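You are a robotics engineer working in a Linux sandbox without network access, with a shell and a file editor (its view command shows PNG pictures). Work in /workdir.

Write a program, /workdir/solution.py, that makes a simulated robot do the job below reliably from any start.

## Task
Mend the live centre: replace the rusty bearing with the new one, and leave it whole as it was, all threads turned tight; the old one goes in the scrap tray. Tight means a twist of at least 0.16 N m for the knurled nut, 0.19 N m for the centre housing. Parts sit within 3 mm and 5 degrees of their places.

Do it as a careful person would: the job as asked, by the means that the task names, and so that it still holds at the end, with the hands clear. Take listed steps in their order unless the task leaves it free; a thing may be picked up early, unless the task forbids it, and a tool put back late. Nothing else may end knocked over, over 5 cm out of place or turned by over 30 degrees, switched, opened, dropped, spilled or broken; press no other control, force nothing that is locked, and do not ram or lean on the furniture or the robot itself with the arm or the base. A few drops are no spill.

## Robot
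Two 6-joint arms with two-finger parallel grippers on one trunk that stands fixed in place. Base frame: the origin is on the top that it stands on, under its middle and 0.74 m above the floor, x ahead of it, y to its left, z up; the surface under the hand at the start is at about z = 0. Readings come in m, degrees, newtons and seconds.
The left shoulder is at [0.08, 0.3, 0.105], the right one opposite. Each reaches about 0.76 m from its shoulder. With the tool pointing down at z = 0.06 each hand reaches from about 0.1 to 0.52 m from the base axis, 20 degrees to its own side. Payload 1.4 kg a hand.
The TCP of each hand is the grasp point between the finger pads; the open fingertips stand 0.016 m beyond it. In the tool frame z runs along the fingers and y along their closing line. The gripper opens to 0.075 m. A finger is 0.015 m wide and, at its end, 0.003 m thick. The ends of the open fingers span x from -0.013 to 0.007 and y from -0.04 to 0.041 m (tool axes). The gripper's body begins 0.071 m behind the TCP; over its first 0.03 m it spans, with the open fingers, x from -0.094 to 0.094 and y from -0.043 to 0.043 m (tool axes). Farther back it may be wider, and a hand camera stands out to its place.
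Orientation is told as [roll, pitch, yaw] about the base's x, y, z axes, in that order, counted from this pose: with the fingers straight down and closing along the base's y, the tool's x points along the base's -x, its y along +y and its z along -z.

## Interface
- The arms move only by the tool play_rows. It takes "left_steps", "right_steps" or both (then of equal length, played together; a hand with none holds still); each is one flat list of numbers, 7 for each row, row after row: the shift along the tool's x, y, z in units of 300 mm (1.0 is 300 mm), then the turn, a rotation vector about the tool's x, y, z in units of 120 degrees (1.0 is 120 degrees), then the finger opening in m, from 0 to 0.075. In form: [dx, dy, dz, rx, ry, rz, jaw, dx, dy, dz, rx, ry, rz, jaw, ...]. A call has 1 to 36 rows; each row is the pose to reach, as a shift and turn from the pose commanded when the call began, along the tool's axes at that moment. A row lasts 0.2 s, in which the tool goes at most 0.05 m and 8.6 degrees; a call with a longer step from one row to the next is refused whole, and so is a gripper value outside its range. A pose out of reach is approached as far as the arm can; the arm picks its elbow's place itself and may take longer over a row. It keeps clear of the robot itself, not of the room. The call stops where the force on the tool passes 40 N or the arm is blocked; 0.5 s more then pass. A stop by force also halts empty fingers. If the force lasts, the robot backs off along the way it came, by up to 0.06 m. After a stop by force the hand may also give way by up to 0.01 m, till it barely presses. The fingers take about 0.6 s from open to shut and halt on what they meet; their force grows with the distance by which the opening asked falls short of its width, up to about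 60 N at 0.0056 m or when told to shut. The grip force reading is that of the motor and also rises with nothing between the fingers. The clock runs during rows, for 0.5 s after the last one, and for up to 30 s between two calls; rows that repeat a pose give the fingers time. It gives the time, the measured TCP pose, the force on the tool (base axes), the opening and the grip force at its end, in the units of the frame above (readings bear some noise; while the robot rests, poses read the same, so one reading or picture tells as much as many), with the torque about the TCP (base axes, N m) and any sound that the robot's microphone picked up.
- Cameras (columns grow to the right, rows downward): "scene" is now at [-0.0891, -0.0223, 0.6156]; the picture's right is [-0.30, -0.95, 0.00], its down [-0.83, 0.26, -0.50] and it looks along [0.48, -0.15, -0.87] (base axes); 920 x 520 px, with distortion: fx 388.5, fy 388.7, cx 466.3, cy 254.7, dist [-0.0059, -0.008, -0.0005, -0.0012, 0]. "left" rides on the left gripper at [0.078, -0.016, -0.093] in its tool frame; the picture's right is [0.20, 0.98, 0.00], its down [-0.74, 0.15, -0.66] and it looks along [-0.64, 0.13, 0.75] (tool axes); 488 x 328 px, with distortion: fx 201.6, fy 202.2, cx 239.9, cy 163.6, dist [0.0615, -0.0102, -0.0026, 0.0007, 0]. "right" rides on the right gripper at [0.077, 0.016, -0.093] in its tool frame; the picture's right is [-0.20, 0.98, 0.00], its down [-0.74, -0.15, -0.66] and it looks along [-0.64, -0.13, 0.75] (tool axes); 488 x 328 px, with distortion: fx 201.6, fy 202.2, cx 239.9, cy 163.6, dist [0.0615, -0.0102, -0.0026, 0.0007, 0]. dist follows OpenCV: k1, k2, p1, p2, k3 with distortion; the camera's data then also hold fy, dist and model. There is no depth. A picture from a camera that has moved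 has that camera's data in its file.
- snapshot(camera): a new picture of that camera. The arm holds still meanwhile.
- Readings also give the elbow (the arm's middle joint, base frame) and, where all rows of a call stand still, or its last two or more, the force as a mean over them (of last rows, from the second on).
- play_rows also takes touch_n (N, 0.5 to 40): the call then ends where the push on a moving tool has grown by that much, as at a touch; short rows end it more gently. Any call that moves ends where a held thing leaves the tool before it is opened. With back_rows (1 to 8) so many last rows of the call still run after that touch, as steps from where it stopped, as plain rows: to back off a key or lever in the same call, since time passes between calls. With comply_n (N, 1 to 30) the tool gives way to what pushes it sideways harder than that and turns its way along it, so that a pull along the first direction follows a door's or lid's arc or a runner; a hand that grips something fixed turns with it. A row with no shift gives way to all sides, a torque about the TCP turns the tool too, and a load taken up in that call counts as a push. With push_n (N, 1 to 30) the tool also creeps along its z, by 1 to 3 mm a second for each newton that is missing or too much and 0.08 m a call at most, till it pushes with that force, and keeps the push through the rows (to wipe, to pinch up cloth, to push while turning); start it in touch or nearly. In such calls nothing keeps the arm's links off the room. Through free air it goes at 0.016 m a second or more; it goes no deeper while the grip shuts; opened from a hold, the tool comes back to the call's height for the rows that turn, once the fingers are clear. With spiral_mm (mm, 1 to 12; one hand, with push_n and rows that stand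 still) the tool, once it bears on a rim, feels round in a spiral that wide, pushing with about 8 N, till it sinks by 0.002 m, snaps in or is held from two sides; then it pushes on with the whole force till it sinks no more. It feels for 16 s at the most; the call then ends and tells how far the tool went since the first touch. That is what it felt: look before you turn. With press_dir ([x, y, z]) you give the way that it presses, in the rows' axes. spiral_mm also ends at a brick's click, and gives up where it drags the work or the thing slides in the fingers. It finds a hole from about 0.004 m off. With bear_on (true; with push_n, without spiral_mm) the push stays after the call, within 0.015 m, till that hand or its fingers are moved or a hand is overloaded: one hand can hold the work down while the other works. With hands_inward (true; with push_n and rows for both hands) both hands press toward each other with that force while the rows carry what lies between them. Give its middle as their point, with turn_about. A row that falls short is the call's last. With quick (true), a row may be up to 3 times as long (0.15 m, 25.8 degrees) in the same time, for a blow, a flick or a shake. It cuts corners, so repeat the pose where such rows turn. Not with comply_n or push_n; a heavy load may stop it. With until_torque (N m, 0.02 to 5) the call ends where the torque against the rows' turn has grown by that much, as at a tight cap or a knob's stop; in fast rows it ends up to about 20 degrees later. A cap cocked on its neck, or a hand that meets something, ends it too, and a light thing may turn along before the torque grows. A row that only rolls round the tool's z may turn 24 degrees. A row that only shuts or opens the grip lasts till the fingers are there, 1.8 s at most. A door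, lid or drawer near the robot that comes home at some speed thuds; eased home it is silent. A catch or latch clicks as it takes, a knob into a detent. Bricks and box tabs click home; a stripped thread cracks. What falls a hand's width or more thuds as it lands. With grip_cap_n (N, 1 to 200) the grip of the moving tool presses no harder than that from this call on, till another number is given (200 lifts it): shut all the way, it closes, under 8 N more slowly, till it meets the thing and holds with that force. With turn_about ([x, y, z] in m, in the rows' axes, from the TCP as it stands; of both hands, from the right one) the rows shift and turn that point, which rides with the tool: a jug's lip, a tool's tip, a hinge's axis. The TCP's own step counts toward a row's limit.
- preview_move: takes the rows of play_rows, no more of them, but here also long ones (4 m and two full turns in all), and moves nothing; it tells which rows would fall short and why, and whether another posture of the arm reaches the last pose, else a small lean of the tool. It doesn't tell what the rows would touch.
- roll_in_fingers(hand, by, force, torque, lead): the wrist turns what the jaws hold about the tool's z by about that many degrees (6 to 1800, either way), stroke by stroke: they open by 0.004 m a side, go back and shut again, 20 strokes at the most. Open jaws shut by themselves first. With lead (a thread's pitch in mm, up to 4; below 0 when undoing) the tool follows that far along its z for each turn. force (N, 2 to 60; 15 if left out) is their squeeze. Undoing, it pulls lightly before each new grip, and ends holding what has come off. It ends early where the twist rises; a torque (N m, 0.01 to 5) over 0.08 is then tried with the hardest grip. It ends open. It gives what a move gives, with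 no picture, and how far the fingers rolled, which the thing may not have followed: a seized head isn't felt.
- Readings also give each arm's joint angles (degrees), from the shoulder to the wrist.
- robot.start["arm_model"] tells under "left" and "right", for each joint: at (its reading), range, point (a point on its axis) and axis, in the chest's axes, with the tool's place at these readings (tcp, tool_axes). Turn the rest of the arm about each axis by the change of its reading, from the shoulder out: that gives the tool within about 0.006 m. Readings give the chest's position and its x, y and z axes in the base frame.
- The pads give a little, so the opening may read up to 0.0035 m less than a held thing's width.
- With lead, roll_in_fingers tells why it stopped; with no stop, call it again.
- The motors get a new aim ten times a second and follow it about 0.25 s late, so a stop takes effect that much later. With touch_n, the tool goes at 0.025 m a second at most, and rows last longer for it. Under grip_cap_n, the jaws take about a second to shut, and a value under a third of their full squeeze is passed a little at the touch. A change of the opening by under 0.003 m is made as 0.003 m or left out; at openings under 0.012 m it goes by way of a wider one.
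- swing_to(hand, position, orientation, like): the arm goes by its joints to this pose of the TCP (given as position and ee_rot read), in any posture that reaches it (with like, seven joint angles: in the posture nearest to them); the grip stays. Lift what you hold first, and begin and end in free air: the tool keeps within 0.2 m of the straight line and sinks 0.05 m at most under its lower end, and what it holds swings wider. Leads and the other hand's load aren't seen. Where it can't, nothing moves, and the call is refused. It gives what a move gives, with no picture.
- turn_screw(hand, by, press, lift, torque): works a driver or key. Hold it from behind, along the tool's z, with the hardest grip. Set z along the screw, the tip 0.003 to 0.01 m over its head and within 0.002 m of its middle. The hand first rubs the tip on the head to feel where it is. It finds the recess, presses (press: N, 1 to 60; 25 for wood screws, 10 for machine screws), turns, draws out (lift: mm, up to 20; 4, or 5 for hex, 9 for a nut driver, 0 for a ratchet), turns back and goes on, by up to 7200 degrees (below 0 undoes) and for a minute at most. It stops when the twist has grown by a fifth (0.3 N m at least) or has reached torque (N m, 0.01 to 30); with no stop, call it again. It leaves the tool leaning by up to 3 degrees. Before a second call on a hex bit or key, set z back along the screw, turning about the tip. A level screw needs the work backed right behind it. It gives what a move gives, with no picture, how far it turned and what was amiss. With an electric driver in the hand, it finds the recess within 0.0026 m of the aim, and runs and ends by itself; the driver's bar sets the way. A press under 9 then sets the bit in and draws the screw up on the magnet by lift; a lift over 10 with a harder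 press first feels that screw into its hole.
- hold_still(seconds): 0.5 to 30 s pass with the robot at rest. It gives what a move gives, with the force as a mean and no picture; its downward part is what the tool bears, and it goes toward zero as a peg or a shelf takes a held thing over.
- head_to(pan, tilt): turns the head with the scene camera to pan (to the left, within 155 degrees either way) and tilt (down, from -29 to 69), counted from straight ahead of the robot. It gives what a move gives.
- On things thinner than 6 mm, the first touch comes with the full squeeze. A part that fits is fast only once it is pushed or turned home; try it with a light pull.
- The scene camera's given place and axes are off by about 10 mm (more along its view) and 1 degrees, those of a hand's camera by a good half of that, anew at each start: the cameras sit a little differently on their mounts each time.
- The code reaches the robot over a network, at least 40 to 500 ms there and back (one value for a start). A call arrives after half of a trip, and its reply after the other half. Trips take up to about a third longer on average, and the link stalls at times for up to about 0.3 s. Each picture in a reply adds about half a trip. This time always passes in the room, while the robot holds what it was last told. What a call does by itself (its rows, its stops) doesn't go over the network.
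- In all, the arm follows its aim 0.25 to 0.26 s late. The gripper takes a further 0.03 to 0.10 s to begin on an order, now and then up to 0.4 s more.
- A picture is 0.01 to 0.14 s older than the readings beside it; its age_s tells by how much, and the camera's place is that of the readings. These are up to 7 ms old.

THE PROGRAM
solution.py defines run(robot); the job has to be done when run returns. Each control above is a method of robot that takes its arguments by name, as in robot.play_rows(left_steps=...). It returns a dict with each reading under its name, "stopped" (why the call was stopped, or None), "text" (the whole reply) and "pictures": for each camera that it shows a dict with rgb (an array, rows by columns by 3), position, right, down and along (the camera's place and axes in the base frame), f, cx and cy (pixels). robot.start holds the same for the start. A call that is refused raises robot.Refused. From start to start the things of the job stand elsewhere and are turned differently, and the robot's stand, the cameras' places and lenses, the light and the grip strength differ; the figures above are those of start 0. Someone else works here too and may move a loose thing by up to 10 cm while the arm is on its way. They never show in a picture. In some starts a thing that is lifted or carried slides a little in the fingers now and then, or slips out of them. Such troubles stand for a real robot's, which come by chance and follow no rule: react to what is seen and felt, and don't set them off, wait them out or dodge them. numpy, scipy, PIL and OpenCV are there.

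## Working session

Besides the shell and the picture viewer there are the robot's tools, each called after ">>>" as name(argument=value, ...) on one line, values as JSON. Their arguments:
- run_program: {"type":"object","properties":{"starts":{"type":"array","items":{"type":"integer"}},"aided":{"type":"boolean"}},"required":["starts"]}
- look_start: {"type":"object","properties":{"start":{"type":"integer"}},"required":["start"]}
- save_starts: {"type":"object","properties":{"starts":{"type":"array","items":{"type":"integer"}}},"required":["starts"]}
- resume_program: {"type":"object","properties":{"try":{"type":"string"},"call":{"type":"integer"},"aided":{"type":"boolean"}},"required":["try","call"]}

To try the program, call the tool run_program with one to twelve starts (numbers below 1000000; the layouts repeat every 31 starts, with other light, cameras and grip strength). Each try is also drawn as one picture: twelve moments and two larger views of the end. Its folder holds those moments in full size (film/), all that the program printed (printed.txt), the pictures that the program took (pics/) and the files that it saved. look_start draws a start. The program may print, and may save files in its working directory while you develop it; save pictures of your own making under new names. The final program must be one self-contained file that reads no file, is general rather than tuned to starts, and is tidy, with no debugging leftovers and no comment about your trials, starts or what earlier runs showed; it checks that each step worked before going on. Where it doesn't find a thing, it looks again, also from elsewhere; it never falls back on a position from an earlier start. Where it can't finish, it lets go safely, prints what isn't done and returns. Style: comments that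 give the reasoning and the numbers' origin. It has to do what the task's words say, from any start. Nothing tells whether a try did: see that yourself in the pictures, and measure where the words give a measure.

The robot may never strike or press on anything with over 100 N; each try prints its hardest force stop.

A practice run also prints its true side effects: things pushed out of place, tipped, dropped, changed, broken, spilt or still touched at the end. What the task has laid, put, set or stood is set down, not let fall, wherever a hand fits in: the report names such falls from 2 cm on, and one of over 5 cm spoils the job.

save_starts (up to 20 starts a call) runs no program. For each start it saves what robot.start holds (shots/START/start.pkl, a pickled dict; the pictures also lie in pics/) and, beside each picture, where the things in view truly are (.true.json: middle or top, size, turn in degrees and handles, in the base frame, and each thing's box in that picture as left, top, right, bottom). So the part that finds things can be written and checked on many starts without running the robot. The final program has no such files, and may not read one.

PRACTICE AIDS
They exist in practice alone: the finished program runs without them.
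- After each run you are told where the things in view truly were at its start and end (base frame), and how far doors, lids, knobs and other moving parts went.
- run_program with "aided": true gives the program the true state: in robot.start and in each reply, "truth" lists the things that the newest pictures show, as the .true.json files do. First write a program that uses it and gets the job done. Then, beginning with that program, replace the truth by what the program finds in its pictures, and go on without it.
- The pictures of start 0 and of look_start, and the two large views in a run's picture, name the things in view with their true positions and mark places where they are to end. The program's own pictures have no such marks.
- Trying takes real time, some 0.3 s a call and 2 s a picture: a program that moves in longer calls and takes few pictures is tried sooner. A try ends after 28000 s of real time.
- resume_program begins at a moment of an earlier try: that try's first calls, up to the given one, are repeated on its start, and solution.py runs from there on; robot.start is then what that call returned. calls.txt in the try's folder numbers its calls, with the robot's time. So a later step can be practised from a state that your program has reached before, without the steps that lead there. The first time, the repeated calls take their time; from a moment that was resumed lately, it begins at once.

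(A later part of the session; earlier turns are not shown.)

```bash
cd /workdir; f() { grep -v "^      miss" $1 | sed -E 's/centre housing|knurled nut|rusty bearing//; s/ +/ /g; s/\[ /[/g' | awk '/^ T:/{printf "%s",$0;next}{printf "\n%s",$0}' ; }; f runs/014_start2/out.txt | grep -E "turn|tight|heard" | sed -E 's/e=\[[^]]*\] //' | cut -c1-230; echo; f runs/015_start2/out.txt | grep -E "OFFSET| T:|heard" | sed -E 's/e=\[[^]]*\] //' | cut -c1-230
```

```text
[turn] t=175.4 p=[196.36 -114.75 163.71] F=[3.3 2.5 0.1] T=[0.05 0.02 0.08] o=0.023 g=23.4 lag=[-0.2 -1.16 0.91 1.47 -0.59 1.18]  T: [0.19, -0.11, 0.127] yaw119.0 tilt0 z[0.049, 0.205]
[turn] t=183.5 p=[196.23 -114.63 163.34] F=[2.6 1.7 3.6] T=[-0.15 0.02 0.08] o=0.0232 g=23.3 lag=[-0.38 -1.11 0.92 1.46 -0.78 1.06]  T: [0.19, -0.11, 0.127] yaw-50.0 tilt0 z[0.049, 0.205]
[turn] t=191.8 p=[196.55 -114.63 163.3 ] F=[3.1 2. 1.9] T=[-0.09 0.01 0.08] o=0.0229 g=23.4 lag=[-0.18 -1.25 1.16 1.32 -0.59 1.4 ]  T: [0.19, -0.11, 0.126] yaw140.0 tilt0 z[0.048, 0.204]
[turn] t=200.0 p=[197.23 -115.25 162.01] F=[2.1 1. 1.1] T=[0.2 -0.07 0.07] o=0.0232 g=22.9 lag=[0. -1.18 0.95 1.54 -0.63 1.69]  T: [0.19, -0.11, 0.125] yaw-29.0 tilt0 z[0.047, 0.203]
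[turn] t=208.3 p=[196.85 -115.17 161.28] F=[2.7 2.7 2.1] T=[-0.13 0.08 0.12] o=0.0229 g=22.6 lag=[0.02 -1.28 0.99 1.43 -0.5 1.64]  T: [0.19, -0.11, 0.124] yaw162.0 tilt0 z[0.046, 0.202]
[turn] t=216.5 p=[190.91 -111.53 161.53] F=[1.3 1.7 2.2] T=[0.02 -0.01 0.29] o=0.0229 g=21.8 lag=[-0.45 -1.12 0.93 1.47 1.23 2.52]  T: [0.19, -0.11, 0.124] yaw97.0 tilt0 z[0.046, 0.202]
[tight] t=222.6 p=[192.37 -111.65 162.5 ] F=[2.5 2.1 3.8] T=[-0.2 0.24 0.07] o=0.0229 g=58.9 lag=[0.4 -1.2 1.15 -1.16 0.8 1.65]  T: [0.19, -0.11, 0.124] yaw97.0 tilt0 z[0.046, 0.202]
[tight] t=223.8 p=[192.21 -111.85 162.47] F=[2.3 2.9 5. ] T=[-0.3 0.37 0.25] o=0.0229 g=58.4 lag=[0.4 -1.11 1.07 -1.26 0.76 2.34]  T: [0.19, -0.11, 0.124] yaw97.0 tilt0 z[0.046, 0.202]
[tight] t=225.1 p=[192.09 -111.48 162.17] F=[1.5 -0.2 5.1] T=[-0.18 0.24 0.35] o=0.0229 g=58.7 lag=[0.17 1.04 1.03 -1.26 0.54 2.72]  T: [0.19, -0.11, 0.124] yaw97.0 tilt0 z[0.046, 0.202]
[tight] t=226.3 p=[192.38 -111.82 162.05] F=[-1.1 -1.4 5.3] T=[-0.24 0.06 0.51] o=0.0229 g=58.6 lag=[-0.33 0.94 1.1 -1.46 -0.79 3.33]  T: [0.19, -0.11, 0.124] yaw97.0 tilt0 z[0.046, 0.202]
[tight] t=227.5 p=[193.18 -112.01 162.1 ] F=[-1.9 0.4 6.7] T=[-0.29 0.13 0.5 ] o=0.0229 g=59.3 lag=[-0.28 0.94 1.05 -1.47 0.68 3.97]  T: [0.19, -0.11, 0.124] yaw97.0 tilt0 z[0.046, 0.202]
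[tight] t=228.7 p=[192.42 -111.7 162.05] F=[0.3 -0.3 7.2] T=[-0.24 0.08 0.48] o=0.0229 g=58.7 lag=[-0.23 0.97 1.03 -1.46 -0.76 3.96]  T: [0.19, -0.11, 0.124] yaw97.0 tilt0 z[0.046, 0.202]
[tight] t=229.8 p=[193.04 -112.14 161.75] F=[0.2 1.8 6.3] T=[-0.32 0.16 0.46] o=0.0228 g=58.7 lag=[-0.21 1.03 0.91 -1.24 0.63 3.19]  T: [0.19, -0.11, 0.124] yaw97.0 tilt0 z[0.046, 0.202]
[tight] t=231.0 p=[192.29 -111.62 162.01] F=[0.4 -0.2 5. ] T=[-0.25 0.09 0.45] o=0.0228 g=59.4 lag=[-0.23 1.08 0.97 -1.32 -0.8 3.44]  T: [0.19, -0.11, 0.124] yaw97.0 tilt0 z[0.046, 0.202]
[tight] t=232.2 p=[192.84 -111.87 162.13] F=[0.2 0.1 4.1] T=[-0.28 0.16 0.42] o=0.0228 g=59.1 lag=[-0.35 1.09 0.97 -1.22 0.54 2.94]  T: [0.19, -0.11, 0.124] yaw97.0 tilt0 z[0.046, 0.202]
[tight] t=233.4 p=[192.14 -111.67 162.02] F=[0.9 -0.2 4.4] T=[-0.27 0.11 0.39] o=0.0228 g=59.0 lag=[-0.46 1.11 0.95 -1.23 -0.84 2.91]  T: [0.19, -0.11, 0.124] yaw97.0 tilt0 z[0.046, 0.202]
[tight] t=234.6 p=[191.89 -111.33 162.02] F=[1. -0.4 5. ] T=[-0.3 0.13 0.39] o=0.0228 g=58.9 lag=[-0.55 1.15 0.91 -1.12 -0.83 2.71]  T: [0.19, -0.11, 0.124] yaw97.0 tilt0 z[0.046, 0.202]
[tight] t=235.8 p=[192.15 -111.4 161.98] F=[-0.3 0.6 5.7] T=[-0.43 0.23 0.27] o=0.0227 g=59.2 lag=[-0.5 1.14 0.91 -1.03 -0.87 2.31]  T: [0.19, -0.11, 0.124] yaw97.0 tilt0 z[0.046, 0.202]
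[tight] t=237.0 p=[192.09 -111.3 161.8 ] F=[0.3 0. 5.3] T=[-0.43 0.24 0.3 ] o=0.0228 g=59.2 lag=[-0.49 1.12 0.89 -0.95 -0.82 2.47]  T: [0.19, -0.11, 0.124] yaw97.0 tilt0 z[0.046, 0.202]
[tight] t=238.2 p=[192.11 -111.3 161.79] F=[0.5 0.2 5.6] T=[-0.44 0.26 0.34] o=0.0228 g=59.2 lag=[-0.53 1.13 0.87 -0.9 -0.83 2.64]  T: [0.19, -0.11, 0.124] yaw97.0 tilt0 z[0.046, 0.202]

OFFSET [-2.48 1.69 0. ]
[settle] t=233.9 p=[190.94 -108.55 148.51] F=[-0.5 0.1 -2. ] T=[-0.07 0.02 0. ] o=0.0291 g=16.9 lag=[-0.35 -1.36 -1.07 -0.93 -0.55 -0.9 ]  T: [0.186, -0.108, 0.139] yaw81.0 tilt1 z[0.132, 0.145]
[move] t=235.9 p=[191.07 -110.46 140.46] F=[1.8 3.5 4.9] T=[-0.05 0. 0.01] o=0.0291 g=16.4 lag=[-0.23 -0.71 1.31 -1.62 0.7 -0.88]  T: [0.186, -0.109, 0.131] yaw81.0 tilt1 z[0.125, 0.138]
OFFSET [-1.69 -2.48 -0. ]
[settle] t=239.5 p=[191.76 -113.41 148.47] F=[1.5 2.5 0.1] T=[0.03 -0.05 0.04] o=0.0291 g=17.4 lag=[-0.26 -1.49 0.79 1.09 -0.55 0.9 ]  T: [0.188, -0.111, 0.139] yaw81.0 tilt1 z[0.132, 0.145]
[move] t=241.5 p=[190.97 -112.71 140.33] F=[1.8 3.1 4.1] T=[-0.01 0.03 0.02] o=0.0291 g=16.5 lag=[0.13 -0.91 1.38 -1.43 0.65 0.72]  T: [0.187, -0.112, 0.131] yaw81.0 tilt2 z[0.124, 0.137]
OFFSET [1.13 1.65 0. ]
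[settle] t=246.2 p=[195.14 -110.19 150.24] F=[0.7 1.1 -2.7] T=[0.05 0.01 0.04] o=0.0291 g=16.8 lag=[-0.1 -1.16 -1.12 0.89 0.57 1.04]  T: [0.19, -0.108, 0.14] yaw81.0 tilt1 z[0.134, 0.147]
[move] t=248.2 p=[193.25 -110.03 139.07] F=[1.1 0.7 7.8] T=[-0.04 0.07 -0.04] o=0.0291 g=17.0 lag=[0.08 0.87 1.48 -1.91 -0.7 -0.9 ]  T: [0.19, -0.11, 0.13] yaw81.0 tilt0 z[0.124, 0.136]
OFFSET [1.65 -1.13 -0. ]
[settle] t=250.8 p=[195.14 -111.86 149.38] F=[0.9 2.8 1.4] T=[0.02 -0.03 0.03] o=0.0291 g=17.4 lag=[-0.31 -1.19 0.68 1.14 -0.6 1.33]  T: [0.191, -0.11, 0.139] yaw81.0 tilt1 z[0.133, 0.146]
[move] t=252.8 p=[194.35 -110.77 139.25] F=[0.1 1.4 7.9] T=[-0.11 -0.06 0.03] o=0.0291 g=17.2 lag=[-0.22 0.88 1.52 -1.54 -0.15 0.86]  T: [0.19, -0.11, 0.13] yaw81.0 tilt0 z[0.124, 0.136]
OFFSET [-0.83 0.56 0. ]
[settle] t=256.4 p=[192.71 -110.11 148.48] F=[-0.2 -0.1 -2.4] T=[0.03 0.01 -0.05] o=0.0291 g=17.0 lag=[-0.19 -1.62 -1.07 1.02 0.77 -0.93]  T: [0.188, -0.108, 0.138] yaw80.0 tilt1 z[0.132, 0.144]
[move] t=258.4 p=[190.83 -110.65 141. ] F=[2. 2. 3.7] T=[-0.05 0.02 -0.05] o=0.029 g=16.7 lag=[0.08 -0.99 1.41 -1.81 0.72 -1.01]  T: [0.187, -0.11, 0.131] yaw80.0 tilt1 z[0.125, 0.137]
OFFSET [0. 0. 0.]
[settle] t=262.1 p=[193.17 -110.55 148.88] F=[-2.6 -2.3 -3. ] T=[0.06 0. 0.02] o=0.029 g=17.0 lag=[-0.45 0.99 -1.33 1.22 0.72 0.91]  T: [0.189, -0.108, 0.139] yaw80.0 tilt1 z[0.132, 0.145]
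[move] t=264.6 p=[194.24 -111.92 139.9 ] F=[1.9 3.4 3.7] T=[-0.12 0.01 0.06] o=0.0286 g=17.0 lag=[-0.27 -0.9 1.12 -1.31 0.43 0.74]  T: [0.19, -0.11, 0.13] yaw75.0 tilt0 z[0.124, 0.136]
[turn] t=267.4 p=[193.66 -113.1 138.05] F=[1.2 0.6 -0.2] T=[0.13 -0.15 0.07] o=0.0286 g=16.2 lag=[-0.03 -1.33 0.86 0.8 -0.65 1.53]  T: [0.19, -0.11, 0.129] yaw-26.0 tilt0 z[0.123, 0.135]
[turn] t=275.8 p=[194.73 -113.93 136.06] F=[2.5 1.5 1.4] T=[0.09 -0.12 0.08] o=0.0291 g=16.1 lag=[0.01 -1.46 0.99 0.7 -1.05 1.58]  T: [0.19, -0.11, 0.128] yaw135.0 tilt0 z[0.122, 0.135]
[turn] t=284.3 p=[194.08 -113.37 134.88] F=[2.1 0.2 0.4] T=[0.1 -0.07 0.08] o=0.0286 g=16.1 lag=[0.02 -1.26 0.69 1. -0.75 1.58]  T: [0.19, -0.11, 0.128] yaw-59.0 tilt0 z[0.122, 0.134]
[turn] t=292.7 p=[193.98 -113.09 134.59] F=[1.9 2. 0.2] T=[0.12 -0.11 0.06] o=0.0291 g=17.1 lag=[-0.05 -1.47 0.98 0.72 -0.75 1.51]  T: [0.19, -0.11, 0.127] yaw102.0 tilt0 z[0.121, 0.133]
[turn] t=301.0 p=[193.32 -112.73 133.85] F=[1.7 1.1 -0.3] T=[0.09 -0.08 0.05] o=0.0288 g=15.9 lag=[-0.08 -0.98 0.55 1.1 -0.54 1.29]  T: [0.19, -0.11, 0.126] yaw-94.0 tilt0 z[0.12, 0.132]
[turn] t=309.4 p=[194.43 -113.58 132.25] F=[1.3 1.1 1.8] T=[0.09 -0.14 0.05] o=0.0286 g=16.8 lag=[-0.17 -1.05 0.54 1.25 0.13 1.75]  T: [0.19, -0.11, 0.125] yaw65.0 tilt0 z[0.119, 0.131]
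[turn] t=318.0 p=[194.18 -113.19 131.97] F=[1.1 0.7 0.9] T=[0.13 -0.11 0.1 ] o=0.0291 g=17.1 lag=[-0.07 -1.31 0.82 0.87 -0.85 1.3 ]  T: [0.19, -0.11, 0.124] yaw-134.0 tilt0 z[0.118, 0.13]
[turn] t=326.5 p=[194.18 -113.18 131.38] F=[2.1 0.7 1.4] T=[0.11 -0.12 0.06] o=0.0286 g=17.8 lag=[-0.15 -1.19 0.78 0.99 -0.95 1.57]  T: [0.19, -0.11, 0.124] yaw31.0 tilt0 z[0.118, 0.13]
[turn] t=335.1 p=[193.97 -113.45 130. ] F=[2.6 0.4 1. ] T=[0.12 -0.12 0.08] o=0.0291 g=16.8 lag=[-0.28 -1.11 0.62 1.03 -1.15 1.19]  T: [0.19, -0.11, 0.123] yaw-169.0 tilt0 z[0.117, 0.129]
[turn] t=344.1 p=[193.58 -113.03 129.71] F=[1.8 2.4 0.7] T=[0.03 -0.13 0.09] o=0.0289 g=16.4 lag=[-0.28 -1.07 0.67 0.93 -0.95 0.94]  T: [0.19, -0.11, 0.122] yaw-6.0 tilt0 z[0.116, 0.128]
[turn] t=352.5 p=[194.94 -114.11 128.57] F=[1.4 1.4 0.5] T=[0.15 -0.16 0.08] o=0.0285 g=15.7 lag=[0.15 -1.45 0.9 0.83 -0.95 1.92]  T: [0.19, -0.11, 0.121] yaw154.0 tilt0 z[0.115, 0.127]
[tight] t=358.6 p=[192.42 -111.58 129.91] F=[-0.6 -0.6 5.8] T=[-0.08 0.01 0.1 ] o=0.0288 g=59.4 lag=[-0.57 1.23 0.75 -1.18 -0.55 0.89]  T: [0.19, -0.11, 0.121] yaw154.0 tilt0 z[0.115, 0.127]
[tight] t=359.8 p=[192.43 -111.13 130.09] F=[-1.5 -2.3 0.8] T=[0.01 -0.01 0.06] o=0.0288 g=58.9 lag=[-0.54 1.08 -1.12 -1.21 -0.45 0.53]  T: [0.19, -0.11, 0.121] yaw153.0 tilt0 z[0.115, 0.127]
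[tight] t=361.0 p=[192.88 -111.48 130.12] F=[-3. 0.5 6.3] T=[0. 0. 0.06] o=0.0288 g=58.7 lag=[-0.55 1.16 0.84 -1.24 0.62 1.12]  T: [0.19, -0.11, 0.121] yaw153.0 tilt0 z[0.115, 0.127]
[tight] t=362.2 p=[192.46 -111.37 130.03] F=[-1.5 1.1 6.3] T=[-0.22 0.08 0.03] o=0.0288 g=58.6 lag=[-0.59 1.31 0.7 -1.12 -0.55 1.08]  T: [0.19, -0.11, 0.121] yaw152.0 tilt0 z[0.115, 0.127]
[tight] t=363.4 p=[192.51 -111.24 129.98] F=[-2.9 -2. -0.1] T=[0.03 -0.08 0.05] o=0.0288 g=59.3 lag=[-0.51 1.13 -1.19 -1.19 -0.45 0.76]  T: [0.19, -0.11, 0.121] yaw151.0 tilt0 z[0.115, 0.127]
[tight] t=364.6 p=[193.24 -111.48 130.2 ] F=[-1.3 -1.6 -0.1] T=[-0.04 0. 0.09] o=0.0288 g=58.9 lag=[-0.47 1.15 -1.08 -1.16 0.62 0.8 ]  T: [0.19, -0.11, 0.121] yaw150.0 tilt0 z[0.115, 0.127]
[tight] t=365.8 p=[192.79 -111.14 130.28] F=[-1.7 -2. 0.2] T=[-0.1 0.04 0.08] o=0.0288 g=58.4 lag=[-0.46 1.24 -1. -1.12 -0.45 0.9 ]  T: [0.19, -0.11, 0.121] yaw150.0 tilt0 z[0.115, 0.127]
[tight] t=367.0 p=[193.23 -111.25 130.23] F=[-2.1 -1.3 1.4] T=[-0.21 0.16 0.03] o=0.0288 g=58.6 lag=[-0.5 1.28 -1. -1.04 0.61 1.02]  T: [0.19, -0.11, 0.121] yaw149.0 tilt0 z[0.115, 0.127]
[tight] t=368.2 p=[192.61 -111.32 130. ] F=[-2.4 -3.1 0.4] T=[0. -0.04 0.06] o=0.0288 g=59.0 lag=[-0.48 1.09 -1.15 -1.23 -0.45 0.79]  T: [0.19, -0.11, 0.121] yaw148.0 tilt0 z[0.115, 0.127]
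[tight] t=369.4 p=[193.25 -111.28 130.34] F=[-2.8 -1.5 0.5] T=[-0.04 0.02 0.09] o=0.0288 g=58.8 lag=[-0.49 1.18 -1.05 -1.15 0.62 0.98]  T: [0.19, -0.11, 0.121] yaw148.0 tilt0 z[0.115, 0.127]
[tight] t=370.6 p=[192.91 -111.15 130.24] F=[-2.6 -1.5 0.2] T=[-0.1 -0.03 0.06] o=0.0288 g=59.5 lag=[-0.44 1.19 -0.93 -1.2 -0.45 1.23]  T: [0.19, -0.11, 0.121] yaw147.0 tilt0 z[0.115, 0.127]
[tight] t=371.7 p=[193.27 -111.32 130.26] F=[-3.1 -2.7 0.9] T=[0.02 0.03 0.09] o=0.0288 g=58.5 lag=[-0.47 1.05 -0.74 -1.16 0.62 0.45]  T: [0.19, -0.11, 0.121] yaw146.0 tilt0 z[0.115, 0.127]
[tight] t=372.9 p=[192.75 -111.22 129.85] F=[-0.7 0.4 7. ] T=[-0.07 0.05 0.11] o=0.0288 g=59.2 lag=[-0.53 1.14 0.8 -1.14 -0.55 0.98]  T: [0.19, -0.11, 0.121] yaw146.0 tilt0 z[0.115, 0.127]
[tight] t=374.1 p=[192.61 -111.35 129.85] F=[-0.8 2.2 6.9] T=[-0.2 0.11 0.05] o=0.0288 g=59.3 lag=[-0.57 1.27 0.69 -1.11 -0.56 1.25]  T: [0.19, -0.11, 0.121] yaw145.0 tilt0 z[0.115, 0.127]
[tight] t=375.3 p=[192.73 -110.85 130.22] F=[-2.2 -2.2 0.1] T=[0.04 -0.03 0.08] o=0.0288 g=59.5 lag=[-0.49 1.06 -1.08 -1.18 -0.45 0.67]  T: [0.19, -0.11, 0.121] yaw144.0 tilt0 z[0.115, 0.127]
[tight] t=376.5 p=[193.27 -111.33 130.07] F=[-0.6 1. 6.3] T=[-0.07 0.11 0.07] o=0.0288 g=58.6 lag=[-0.55 1.17 0.8 -1.08 0.51 0.82]  T: [0.19, -0.11, 0.121] yaw143.0 tilt0 z[0.115, 0.127]
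```

```bash
cd /workdir; f() { grep -v "^      miss" $1 | sed -E 's/centre housing|knurled nut|rusty bearing//; s/ +/ /g; s/\[ /[/g' | awk '/^ T:/{printf "%s",$0;next}{printf "\n%s",$0}' ; }; f runs/016_start2/out.txt | head -14 | cut -c1-250; cat runs/014_start2/printed.txt | tail -5; grep -c . runs/016_start2/calls.txt; grep -v play_rows runs/016_start2/calls.txt | tail -3
```

```text
[] t=326.8 p=[269.91 -169.88 200.52] e=[-19. -3.1 49.2] F=[-1.3 -3. -2.3] T=[0.04 -0.02 0.02] o=0.0 g=44.9 lag=[-45.02 -0.49 -88.44 -86.56 -108.71 4.39] 
[] t=327.6 p=[270.17 -169.82 200.7 ] e=[-19. -3.2 49.2] F=[0.3 -1. -0.1] T=[0.01 0. 0.02] o=0.0 g=44.9 lag=[0.02 0.07 -0.02 0.1 0.01 0.08] 
OFFSET [0. 0. 0.]
[settle] t=330.0 p=[194. -111.1 156.39] e=[-0.1 0. 55.8] F=[0.6 -0.4 1.2] T=[-0.08 0. 0.03] o=0.0 g=45.5 lag=[0.43 0.94 1.04 -1.23 -0.95 1.13]  T: [0.19, -0.11, 0.058] yaw-90.0 tilt0 z[0.052, 0.063]
[move] t=331.8 p=[193.51 -109.87 143.59] e=[0.1 0. 55.8] F=[1.2 1. 2.2] T=[-0.11 0.02 0.09] o=0.0 g=45.2 lag=[0.33 -1.37 1.28 -1.3 -0.8 1.13]  T: [0.19, -0.11, 0.058] yaw-90.0 tilt0 z[0.052, 0.063]
[move] t=333.8 p=[194.61 -111.13 142.94] e=[-0.2 -2.3 55.4] F=[1. 3. 14.3] T=[-0.09 0.06 0.07] o=0.0 g=45.5 lag=[-0.22 0.71 2.82 -2.62 0.71 0.99]  T: [0.19, -0.11, 0.058] yaw-90.0 tilt0 z[0.052, 0.063]
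[move] t=335.0 p=[192.08 -111.46 154.4 ] e=[0.2 0. 55.6] F=[-1.2 -2.1 -2.9] T=[-0.01 -0.04 0.01] o=0.0 g=45.3 lag=[0.36 1.25 -1.66 1.43 -0.7 0.99] 
OFFSET [-1.65 1.13 0. ]
[settle] t=336.2 p=[191.46 -111.04 155.16] e=[0. 0.4 55.8] F=[-1.3 -3.1 -2.7] T=[0.05 0.01 0.04] o=0.0 g=45.6 lag=[0.48 0.97 -1.25 1. 0.85 1.28] 
[settle] t=337.4 p=[191.98 -108.31 155.17] e=[-0.1 0. 55.4] F=[-1.6 -3.2 -1.7] T=[-0.03 0.03 0.01] o=0.0 g=45.3 lag=[0.28 0.77 -1.11 -0.94 0.75 0.78] 
[settle] t=338.6 p=[192.19 -110.05 155.77] e=[0.1 0.2 55.2] F=[-0.1 0.5 -1.9] T=[0.04 -0.02 -0.02] o=0.0 g=45.6 lag=[-0.17 -1.3 -1.08 0.98 -0.8 -1.07]  T: [0.19, -0.11, 0.058] yaw-90.0 tilt0 z[0.052, 0.063]
[move] t=340.3 p=[190.73 -111.06 143.49] e=[-0.2 0.4 55.9] F=[1.8 2.3 2. ] T=[-0.01 0.06 -0.03] o=0.0 g=45.3 lag=[0.16 -1.23 0.99 -1.49 0.65 -0.88]  T: [0.19, -0.11, 0.058] yaw-90.0 tilt0 z[0.052, 0.063]
[move] t=342.3 p=[190.64 -111.59 142.9 ] e=[0.1 -1.9 55.4] F=[1.4 2.3 13.4] T=[-0.11 0. 0.03] o=0.0 g=45.4 lag=[-0.17 0.87 2.55 -2.85 -0.75 0.88]  T: [0.19, -0.11, 0.058] yaw-90.0 tilt0 z[0.052, 0.063]
282
239 325.7 s snapshot
240 326.8 s hold_still
241 327.6 s swing_to
```

```bash
cd /workdir; ls -la . dev dev/src runs | head -120; cat dev/kin2.py; cat dev/arm3.py
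```

```text
.:
total 40
drwxr-xr-x  7 agent agent 4096 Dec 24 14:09 .
drwxr-xr-x 22 root  root  4096 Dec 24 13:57 ..
drwxr-xr-x  4 agent agent 4096 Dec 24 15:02 dev
drwxr-xr-x  2 agent agent 4096 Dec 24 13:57 pics
drwxr-xr-x 25 agent agent 4096 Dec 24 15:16 runs
drwxr-xr-x 42 agent agent 4096 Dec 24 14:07 shots
-rw-r--r--  1 agent agent 8392 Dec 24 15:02 solution.py
drwxr-xr-x  3 agent agent 4096 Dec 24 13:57 start0

dev:
total 124
drwxr-xr-x 4 agent agent 4096 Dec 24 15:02 .
drwxr-xr-x 7 agent agent 4096 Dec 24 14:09 ..
drwxr-xr-x 2 agent agent 4096 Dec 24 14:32 __pycache__
-rw-r--r-- 1 agent agent 4157 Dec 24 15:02 arm3.py
-rw-r--r-- 1 agent agent  727 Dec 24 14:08 e1.py
-rw-r--r-- 1 agent agent 2230 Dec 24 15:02 e10.py
-rw-r--r-- 1 agent agent  483 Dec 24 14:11 e2.py
-rw-r--r-- 1 agent agent 1023 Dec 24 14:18 e3.py
-rw-r--r-- 1 agent agent 1219 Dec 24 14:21 e4.py
-rw-r--r-- 1 agent agent  649 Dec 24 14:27 e5.py
-rw-r--r-- 1 agent agent 4244 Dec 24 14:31 e6.py
-rw-r--r-- 1 agent agent 2183 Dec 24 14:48 e7.py
-rw-r--r-- 1 agent agent 1999 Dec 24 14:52 e8.py
-rw-r--r-- 1 agent agent 1783 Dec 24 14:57 e9.py
-rw-r--r-- 1 agent agent 1334 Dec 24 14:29 fing.py
-rw-r--r-- 1 agent agent 2345 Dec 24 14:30 fixcal.py
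-rw-r--r-- 1 agent agent 1915 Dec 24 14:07 kin.py
-rw-r--r-- 1 agent agent 2005 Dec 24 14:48 kin2.py
-rw-r--r-- 1 agent agent 2521 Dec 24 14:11 lib0.py
-rw-r--r-- 1 agent agent 1482 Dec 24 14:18 lib1.py
-rw-r--r-- 1 agent agent 6188 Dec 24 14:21 lib2.py
-rw-r--r-- 1 agent agent 2273 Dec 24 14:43 m1.py
-rw-r--r-- 1 agent agent  765 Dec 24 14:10 mont.py
drwxr-xr-x 2 agent agent 4096 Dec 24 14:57 src
-rw-r--r-- 1 agent agent 1661 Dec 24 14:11 vis0.py
-rw-r--r-- 1 agent agent 8910 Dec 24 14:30 vis1.py

dev/src:
total 8
drwxr-xr-x 2 agent agent 4096 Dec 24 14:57 .
drwxr-xr-x 4 agent agent 4096 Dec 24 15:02 ..

runs:
total 100
drwxr-xr-x 25 agent agent 4096 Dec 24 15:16 .
drwxr-xr-x  7 agent agent 4096 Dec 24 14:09 ..
drwxr-xr-x  4 agent agent 4096 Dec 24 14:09 003_start2
drwxr-xr-x  4 agent agent 4096 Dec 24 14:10 004_start2
drwxr-xr-x  4 agent agent 4096 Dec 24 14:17 005_start2
drwxr-xr-x  4 agent agent 4096 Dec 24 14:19 006_start0
drwxr-xr-x  4 agent agent 4096 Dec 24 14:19 006_start1
drwxr-xr-x  4 agent agent 4096 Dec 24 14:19 006_start3
drwxr-xr-x  4 agent agent 4096 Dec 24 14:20 006_start4
drwxr-xr-x  4 agent agent 4096 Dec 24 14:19 006_start5
drwxr-xr-x  4 agent agent 4096 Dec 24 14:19 006_start9
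drwxr-xr-x  4 agent agent 4096 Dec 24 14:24 007_start2
drwxr-xr-x  4 agent agent 4096 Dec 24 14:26 008_start3
drwxr-xr-x  4 agent agent 4096 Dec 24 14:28 009_start3
drwxr-xr-x  4 agent agent 4096 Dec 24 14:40 010_start2
drwxr-xr-x  4 agent agent 4096 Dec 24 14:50 011_start0
drwxr-xr-x  4 agent agent 4096 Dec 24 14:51 011_start1
drwxr-xr-x  4 agent agent 4096 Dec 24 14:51 011_start22
drwxr-xr-x  4 agent agent 4096 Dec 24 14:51 011_start4
drwxr-xr-x  4 agent agent 4096 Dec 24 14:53 012_start1
drwxr-xr-x  4 agent agent 4096 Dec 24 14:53 012_start22
drwxr-xr-x  4 agent agent 4096 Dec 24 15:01 013_start2
drwxr-xr-x  4 agent agent 4096 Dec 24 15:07 014_start2
drwxr-xr-x  4 agent agent 4096 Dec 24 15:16 015_start2
drwxr-xr-x  4 agent agent 4096 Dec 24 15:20 016_start2
import numpy as np, pickle, time, cv2
from scipy.spatial.transform import Rotation as Rot
UP=np.array([0,0,1.]); R0=np.diag([-1.,1,-1]); J=[0,1,3,4,5,6]
def rotm(seq,*a): return Rot.from_euler(seq,np.stack(np.broadcast_arrays(*a),-1),degrees=True).as_matrix()
def tool(yaw,tilt=0): return rotm('ZY',yaw,-np.asarray(tilt))@R0
def eul_of(R): return Rot.from_matrix(R@R0).as_euler('xyz',degrees=True)
def rot_of(e): return Rot.from_euler('xyz',e,degrees=True).as_matrix()@R0
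sind=lambda a:np.sin(np.radians(a)); cosd=lambda a:np.cos(np.radians(a))
class Chain:
    def __init__(s,m,chest):
        P=np.array(m['point'])[J]+chest; A=np.array(m['axis'])[J]; s.sign=np.ones(6); s.sign[[0,4,5]]=A[0,2]
        s.rng=np.sort(s.plain(np.array(m['range'])[J].T),0); at=s.plain(np.array(m['at'])[J])
        s.base=np.r_[P[0,:2],P[1,2]]; s.out=np.linalg.norm(P[1]-s.base); W=P[5]+A[5]*((P[4]-P[5])@A[5])
        s.L=np.linalg.norm([P[2]-P[1],P[3]-P[2],W-P[3]],axis=1); s.crook=at[1]+at[2]-np.degrees(np.arccos((P[3,2]-P[2,2])/s.L[1]))
        s.hand=np.array(m['tool_axes'])@(np.array(m['tcp'])+chest-W)
    def plain(s,q): return (q-[0,0,0,0,90,0])*s.sign+[0,0,0,0,90,0]
    def fk(s,q):
        q=np.asarray(q,float); lean=np.cumsum(q[...,1:4],-1)-[0,s.crook,0]; r=s.out+sind(lean)@s.L
        R=rotm('ZY',q[...,0],lean[...,2]-180)@rotm('XZ',90-q[...,4],-q[...,5])@R0
        return s.base+np.stack([r*cosd(q[...,0]),r*sind(q[...,0]),cosd(lean)@s.L],-1)+R@s.hand,R
    def ik(s,p,R):
        W=p-R@s.hand-s.base; a=np.degrees(np.arctan2(W[...,1],W[...,0]))
        e=Rot.from_matrix(rotm('ZY',-a,0)@R@R0).as_euler('YXZ',degrees=True); t=e[...,0]+180
        r=np.hypot(W[...,0],W[...,1])-s.out-s.L[2]*sind(t); z=W[...,2]-s.L[2]*cosd(t)
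        bend=np.degrees(np.arccos(np.clip((r*r+z*z-s.L[0]**2-s.L[1]**2)/(2*s.L[0]*s.L[1]),-1,1)))
        b=np.degrees(np.arctan2(r,z)-np.arctan2(s.L[1]*sind(bend),s.L[0]+s.L[1]*cosd(bend)))
        return np.stack([a,b,bend+s.crook,t-b-bend-s.crook,90-e[...,1],-e[...,2]],-1)
OUT=open('out.txt','w')
def say(*a): print(*a,file=OUT,flush=True)
np.set_printoptions(precision=2,suppress=True,linewidth=200)
KP=np.array([80,80,80,10,10,10.])
BAND=np.array([[.4,1.0,.9,1.1,.85,.9],[-.4,-1.2,-1.0,-1.1,-.85,-.9]])
def vecof(R): return Rot.from_matrix(R).as_rotvec(degrees=True)
class Arm:
    def __init__(s,robot,side,start):
        s.rb=robot; s.side=side; s.k=Chain(start['arm_model'][side],np.array(start['chest position'])); s.band=BAND.copy(); s.load=0.; s.last=0
    def call(s,name,tag='',**kw):
        r=s.r=getattr(s.rb,name)(**kw); g=lambda k:np.array(r[s.side+'_'+k])
        s.q=(s.k.plain(g('joint angles')[J])+s.k.ik(g('position'),rot_of(g('ee_rot'))))/2; s.p,s.R=s.k.fk(s.q); s.F=g('contact_force'); s.T=g('ft_torque'); s.opening=float(g('opening'))
        if 'commanded pose is now the measured' in r['text']: s.qc=s.q.copy()
        extra=[l for l in r['text'].split('\n') if not l.startswith(('left_','right_','clock','chest','head pan','truth','right joints allow','left joints allow','stops so far'))]
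        say(f"[{tag}] t={r['clock']} p={s.p*1000} e={g('ee_rot')} F={s.F} T={s.T} o={g('opening')} g={g('grip_force')} lag={s.qc-s.q-s.sag(s.q,s.load)}",extra or '')
        return r
    def sag(s,q,load):
        z=s.k.fk(q+np.r_[np.zeros((1,6)),np.eye(6)*0.01])[0][:,2]
        return np.degrees(load*(z[1:]-z[0])/np.radians(0.01)/KP)
    def play(s,Q,jaw,tag='',**kw):
        Q=np.array(Q); jaw=np.broadcast_to(jaw,len(Q)); A=np.r_[[s.qc],Q]; P,R=s.k.fk(A)
        n=np.maximum(1,np.ceil(np.maximum(np.linalg.norm(np.diff(P,axis=0),axis=1)/.12,np.linalg.norm(vecof(R[1:]@R[:-1].transpose(0,2,1)),axis=1)/25))).astype(int)
        Q=np.vstack([np.linspace(a,b,k+1)[1:] for a,b,k in zip(A,Q,n)]); jaw=np.repeat(jaw,n)
        for i in range(0,len(Q),36):
            p0,R0_=s.k.fk(s.qc); P,R=s.k.fk(Q[i:i+36]); rows=np.c_[(P-p0)@R0_/0.3,vecof(R0_.T@R)/120,jaw[i:i+36]]
            s.qc=Q[i:i+36][-1].copy(); s.jaw=float(jaw[i:i+36][-1])
            r=s.call('play_rows',tag,**{s.side+'_steps':rows.ravel().tolist()},quick=True,**kw)
            if r['stopped']: break
        return r
    def follow(s,Q,jaw=None,hold=0,learn=False,load=None,tag='move',**kw):
        load=s.load if load is None else load
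        wide=lambda q:np.array([[1],[-1]])*0.4*np.abs(s.sag(q,load))*[0,1,1,0,0,0]
        b=s.band+wide(s.q); off=np.clip(s.qc-s.q-s.sag(s.q,s.load),b[1],b[0]); ref=s.q.copy(); way=np.zeros(6); rows=[]
        for q in Q:
            go=np.abs(q-ref)>0.06; way[go]=np.sign(q-ref)[go]; ref[go]=q[go]; b=s.band+wide(q)
            rows.append(q+np.where(way>0,b[0],np.where(way<0,b[1],off))+s.sag(q,load))
        s.load=load; r=s.play(rows+rows[-1:]*hold,s.jaw if jaw is None else jaw,tag,**kw)
        say('      miss',s.q-Q[-1],(s.p-s.k.fk(Q[-1])[0])*1000)
        if learn and not r['stopped']:
            for j in np.flatnonzero(way): s.band[int(way[j]<0),j]+=0.5*np.clip(Q[-1][j]-s.q[j],-.6,.6)
        return r
    def line(s,p,R,step=0.02,**kw):
        w=vecof(R@s.R.T); n=int(max(1,np.ceil(np.linalg.norm(p-s.p)/step),np.ceil(np.linalg.norm(w)/10))); f=np.arange(1,n+1)/n
        if n>1: f=np.r_[f[:-1],1-.25/n,1]
        return s.follow(s.k.ik(s.p+(p-s.p)*f[:,None],Rot.from_rotvec(w*f[:,None],degrees=True).as_matrix()@s.R),**kw)
    def settle(s,p,R,tol=0.0007,tries=3,**kw):
        for i in range(tries):
            s.line(p,R,hold=2,learn=True,tag='settle',**kw)
            if np.linalg.norm(s.p-p)<tol: break
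    def grip(s,jaw,**kw): return s.play([s.qc],jaw,'grip',**kw)
    def snap(s,cam=None): return s.rb.snapshot(camera=cam or s.side)
def tz(a,*names):
    say('   T:','; '.join(f"{t['name']} {t['centre']} yaw{t['yaw']} tilt{t['tilt']} z{t['foot_top_z']}" for t in a.r.get('truth') or [] if any(n in t['name'] for n in names)))

def attach(robot,side,start):
    a=Arm(robot,side,start); a.qc=np.zeros(6); r=a.call('hold_still',seconds=.5); a.jaw=0.0 if r[side+'_grip_force']>5 else a.opening
    a.qc=a.q.copy(); p,R=a.k.fk(a.qc); l=np.zeros(7); l[J]=a.k.plain(a.qc)
    a.call('swing_to',hand=side,position=p.tolist(),orientation=eul_of(R).tolist(),like=l.tolist()); return a
```

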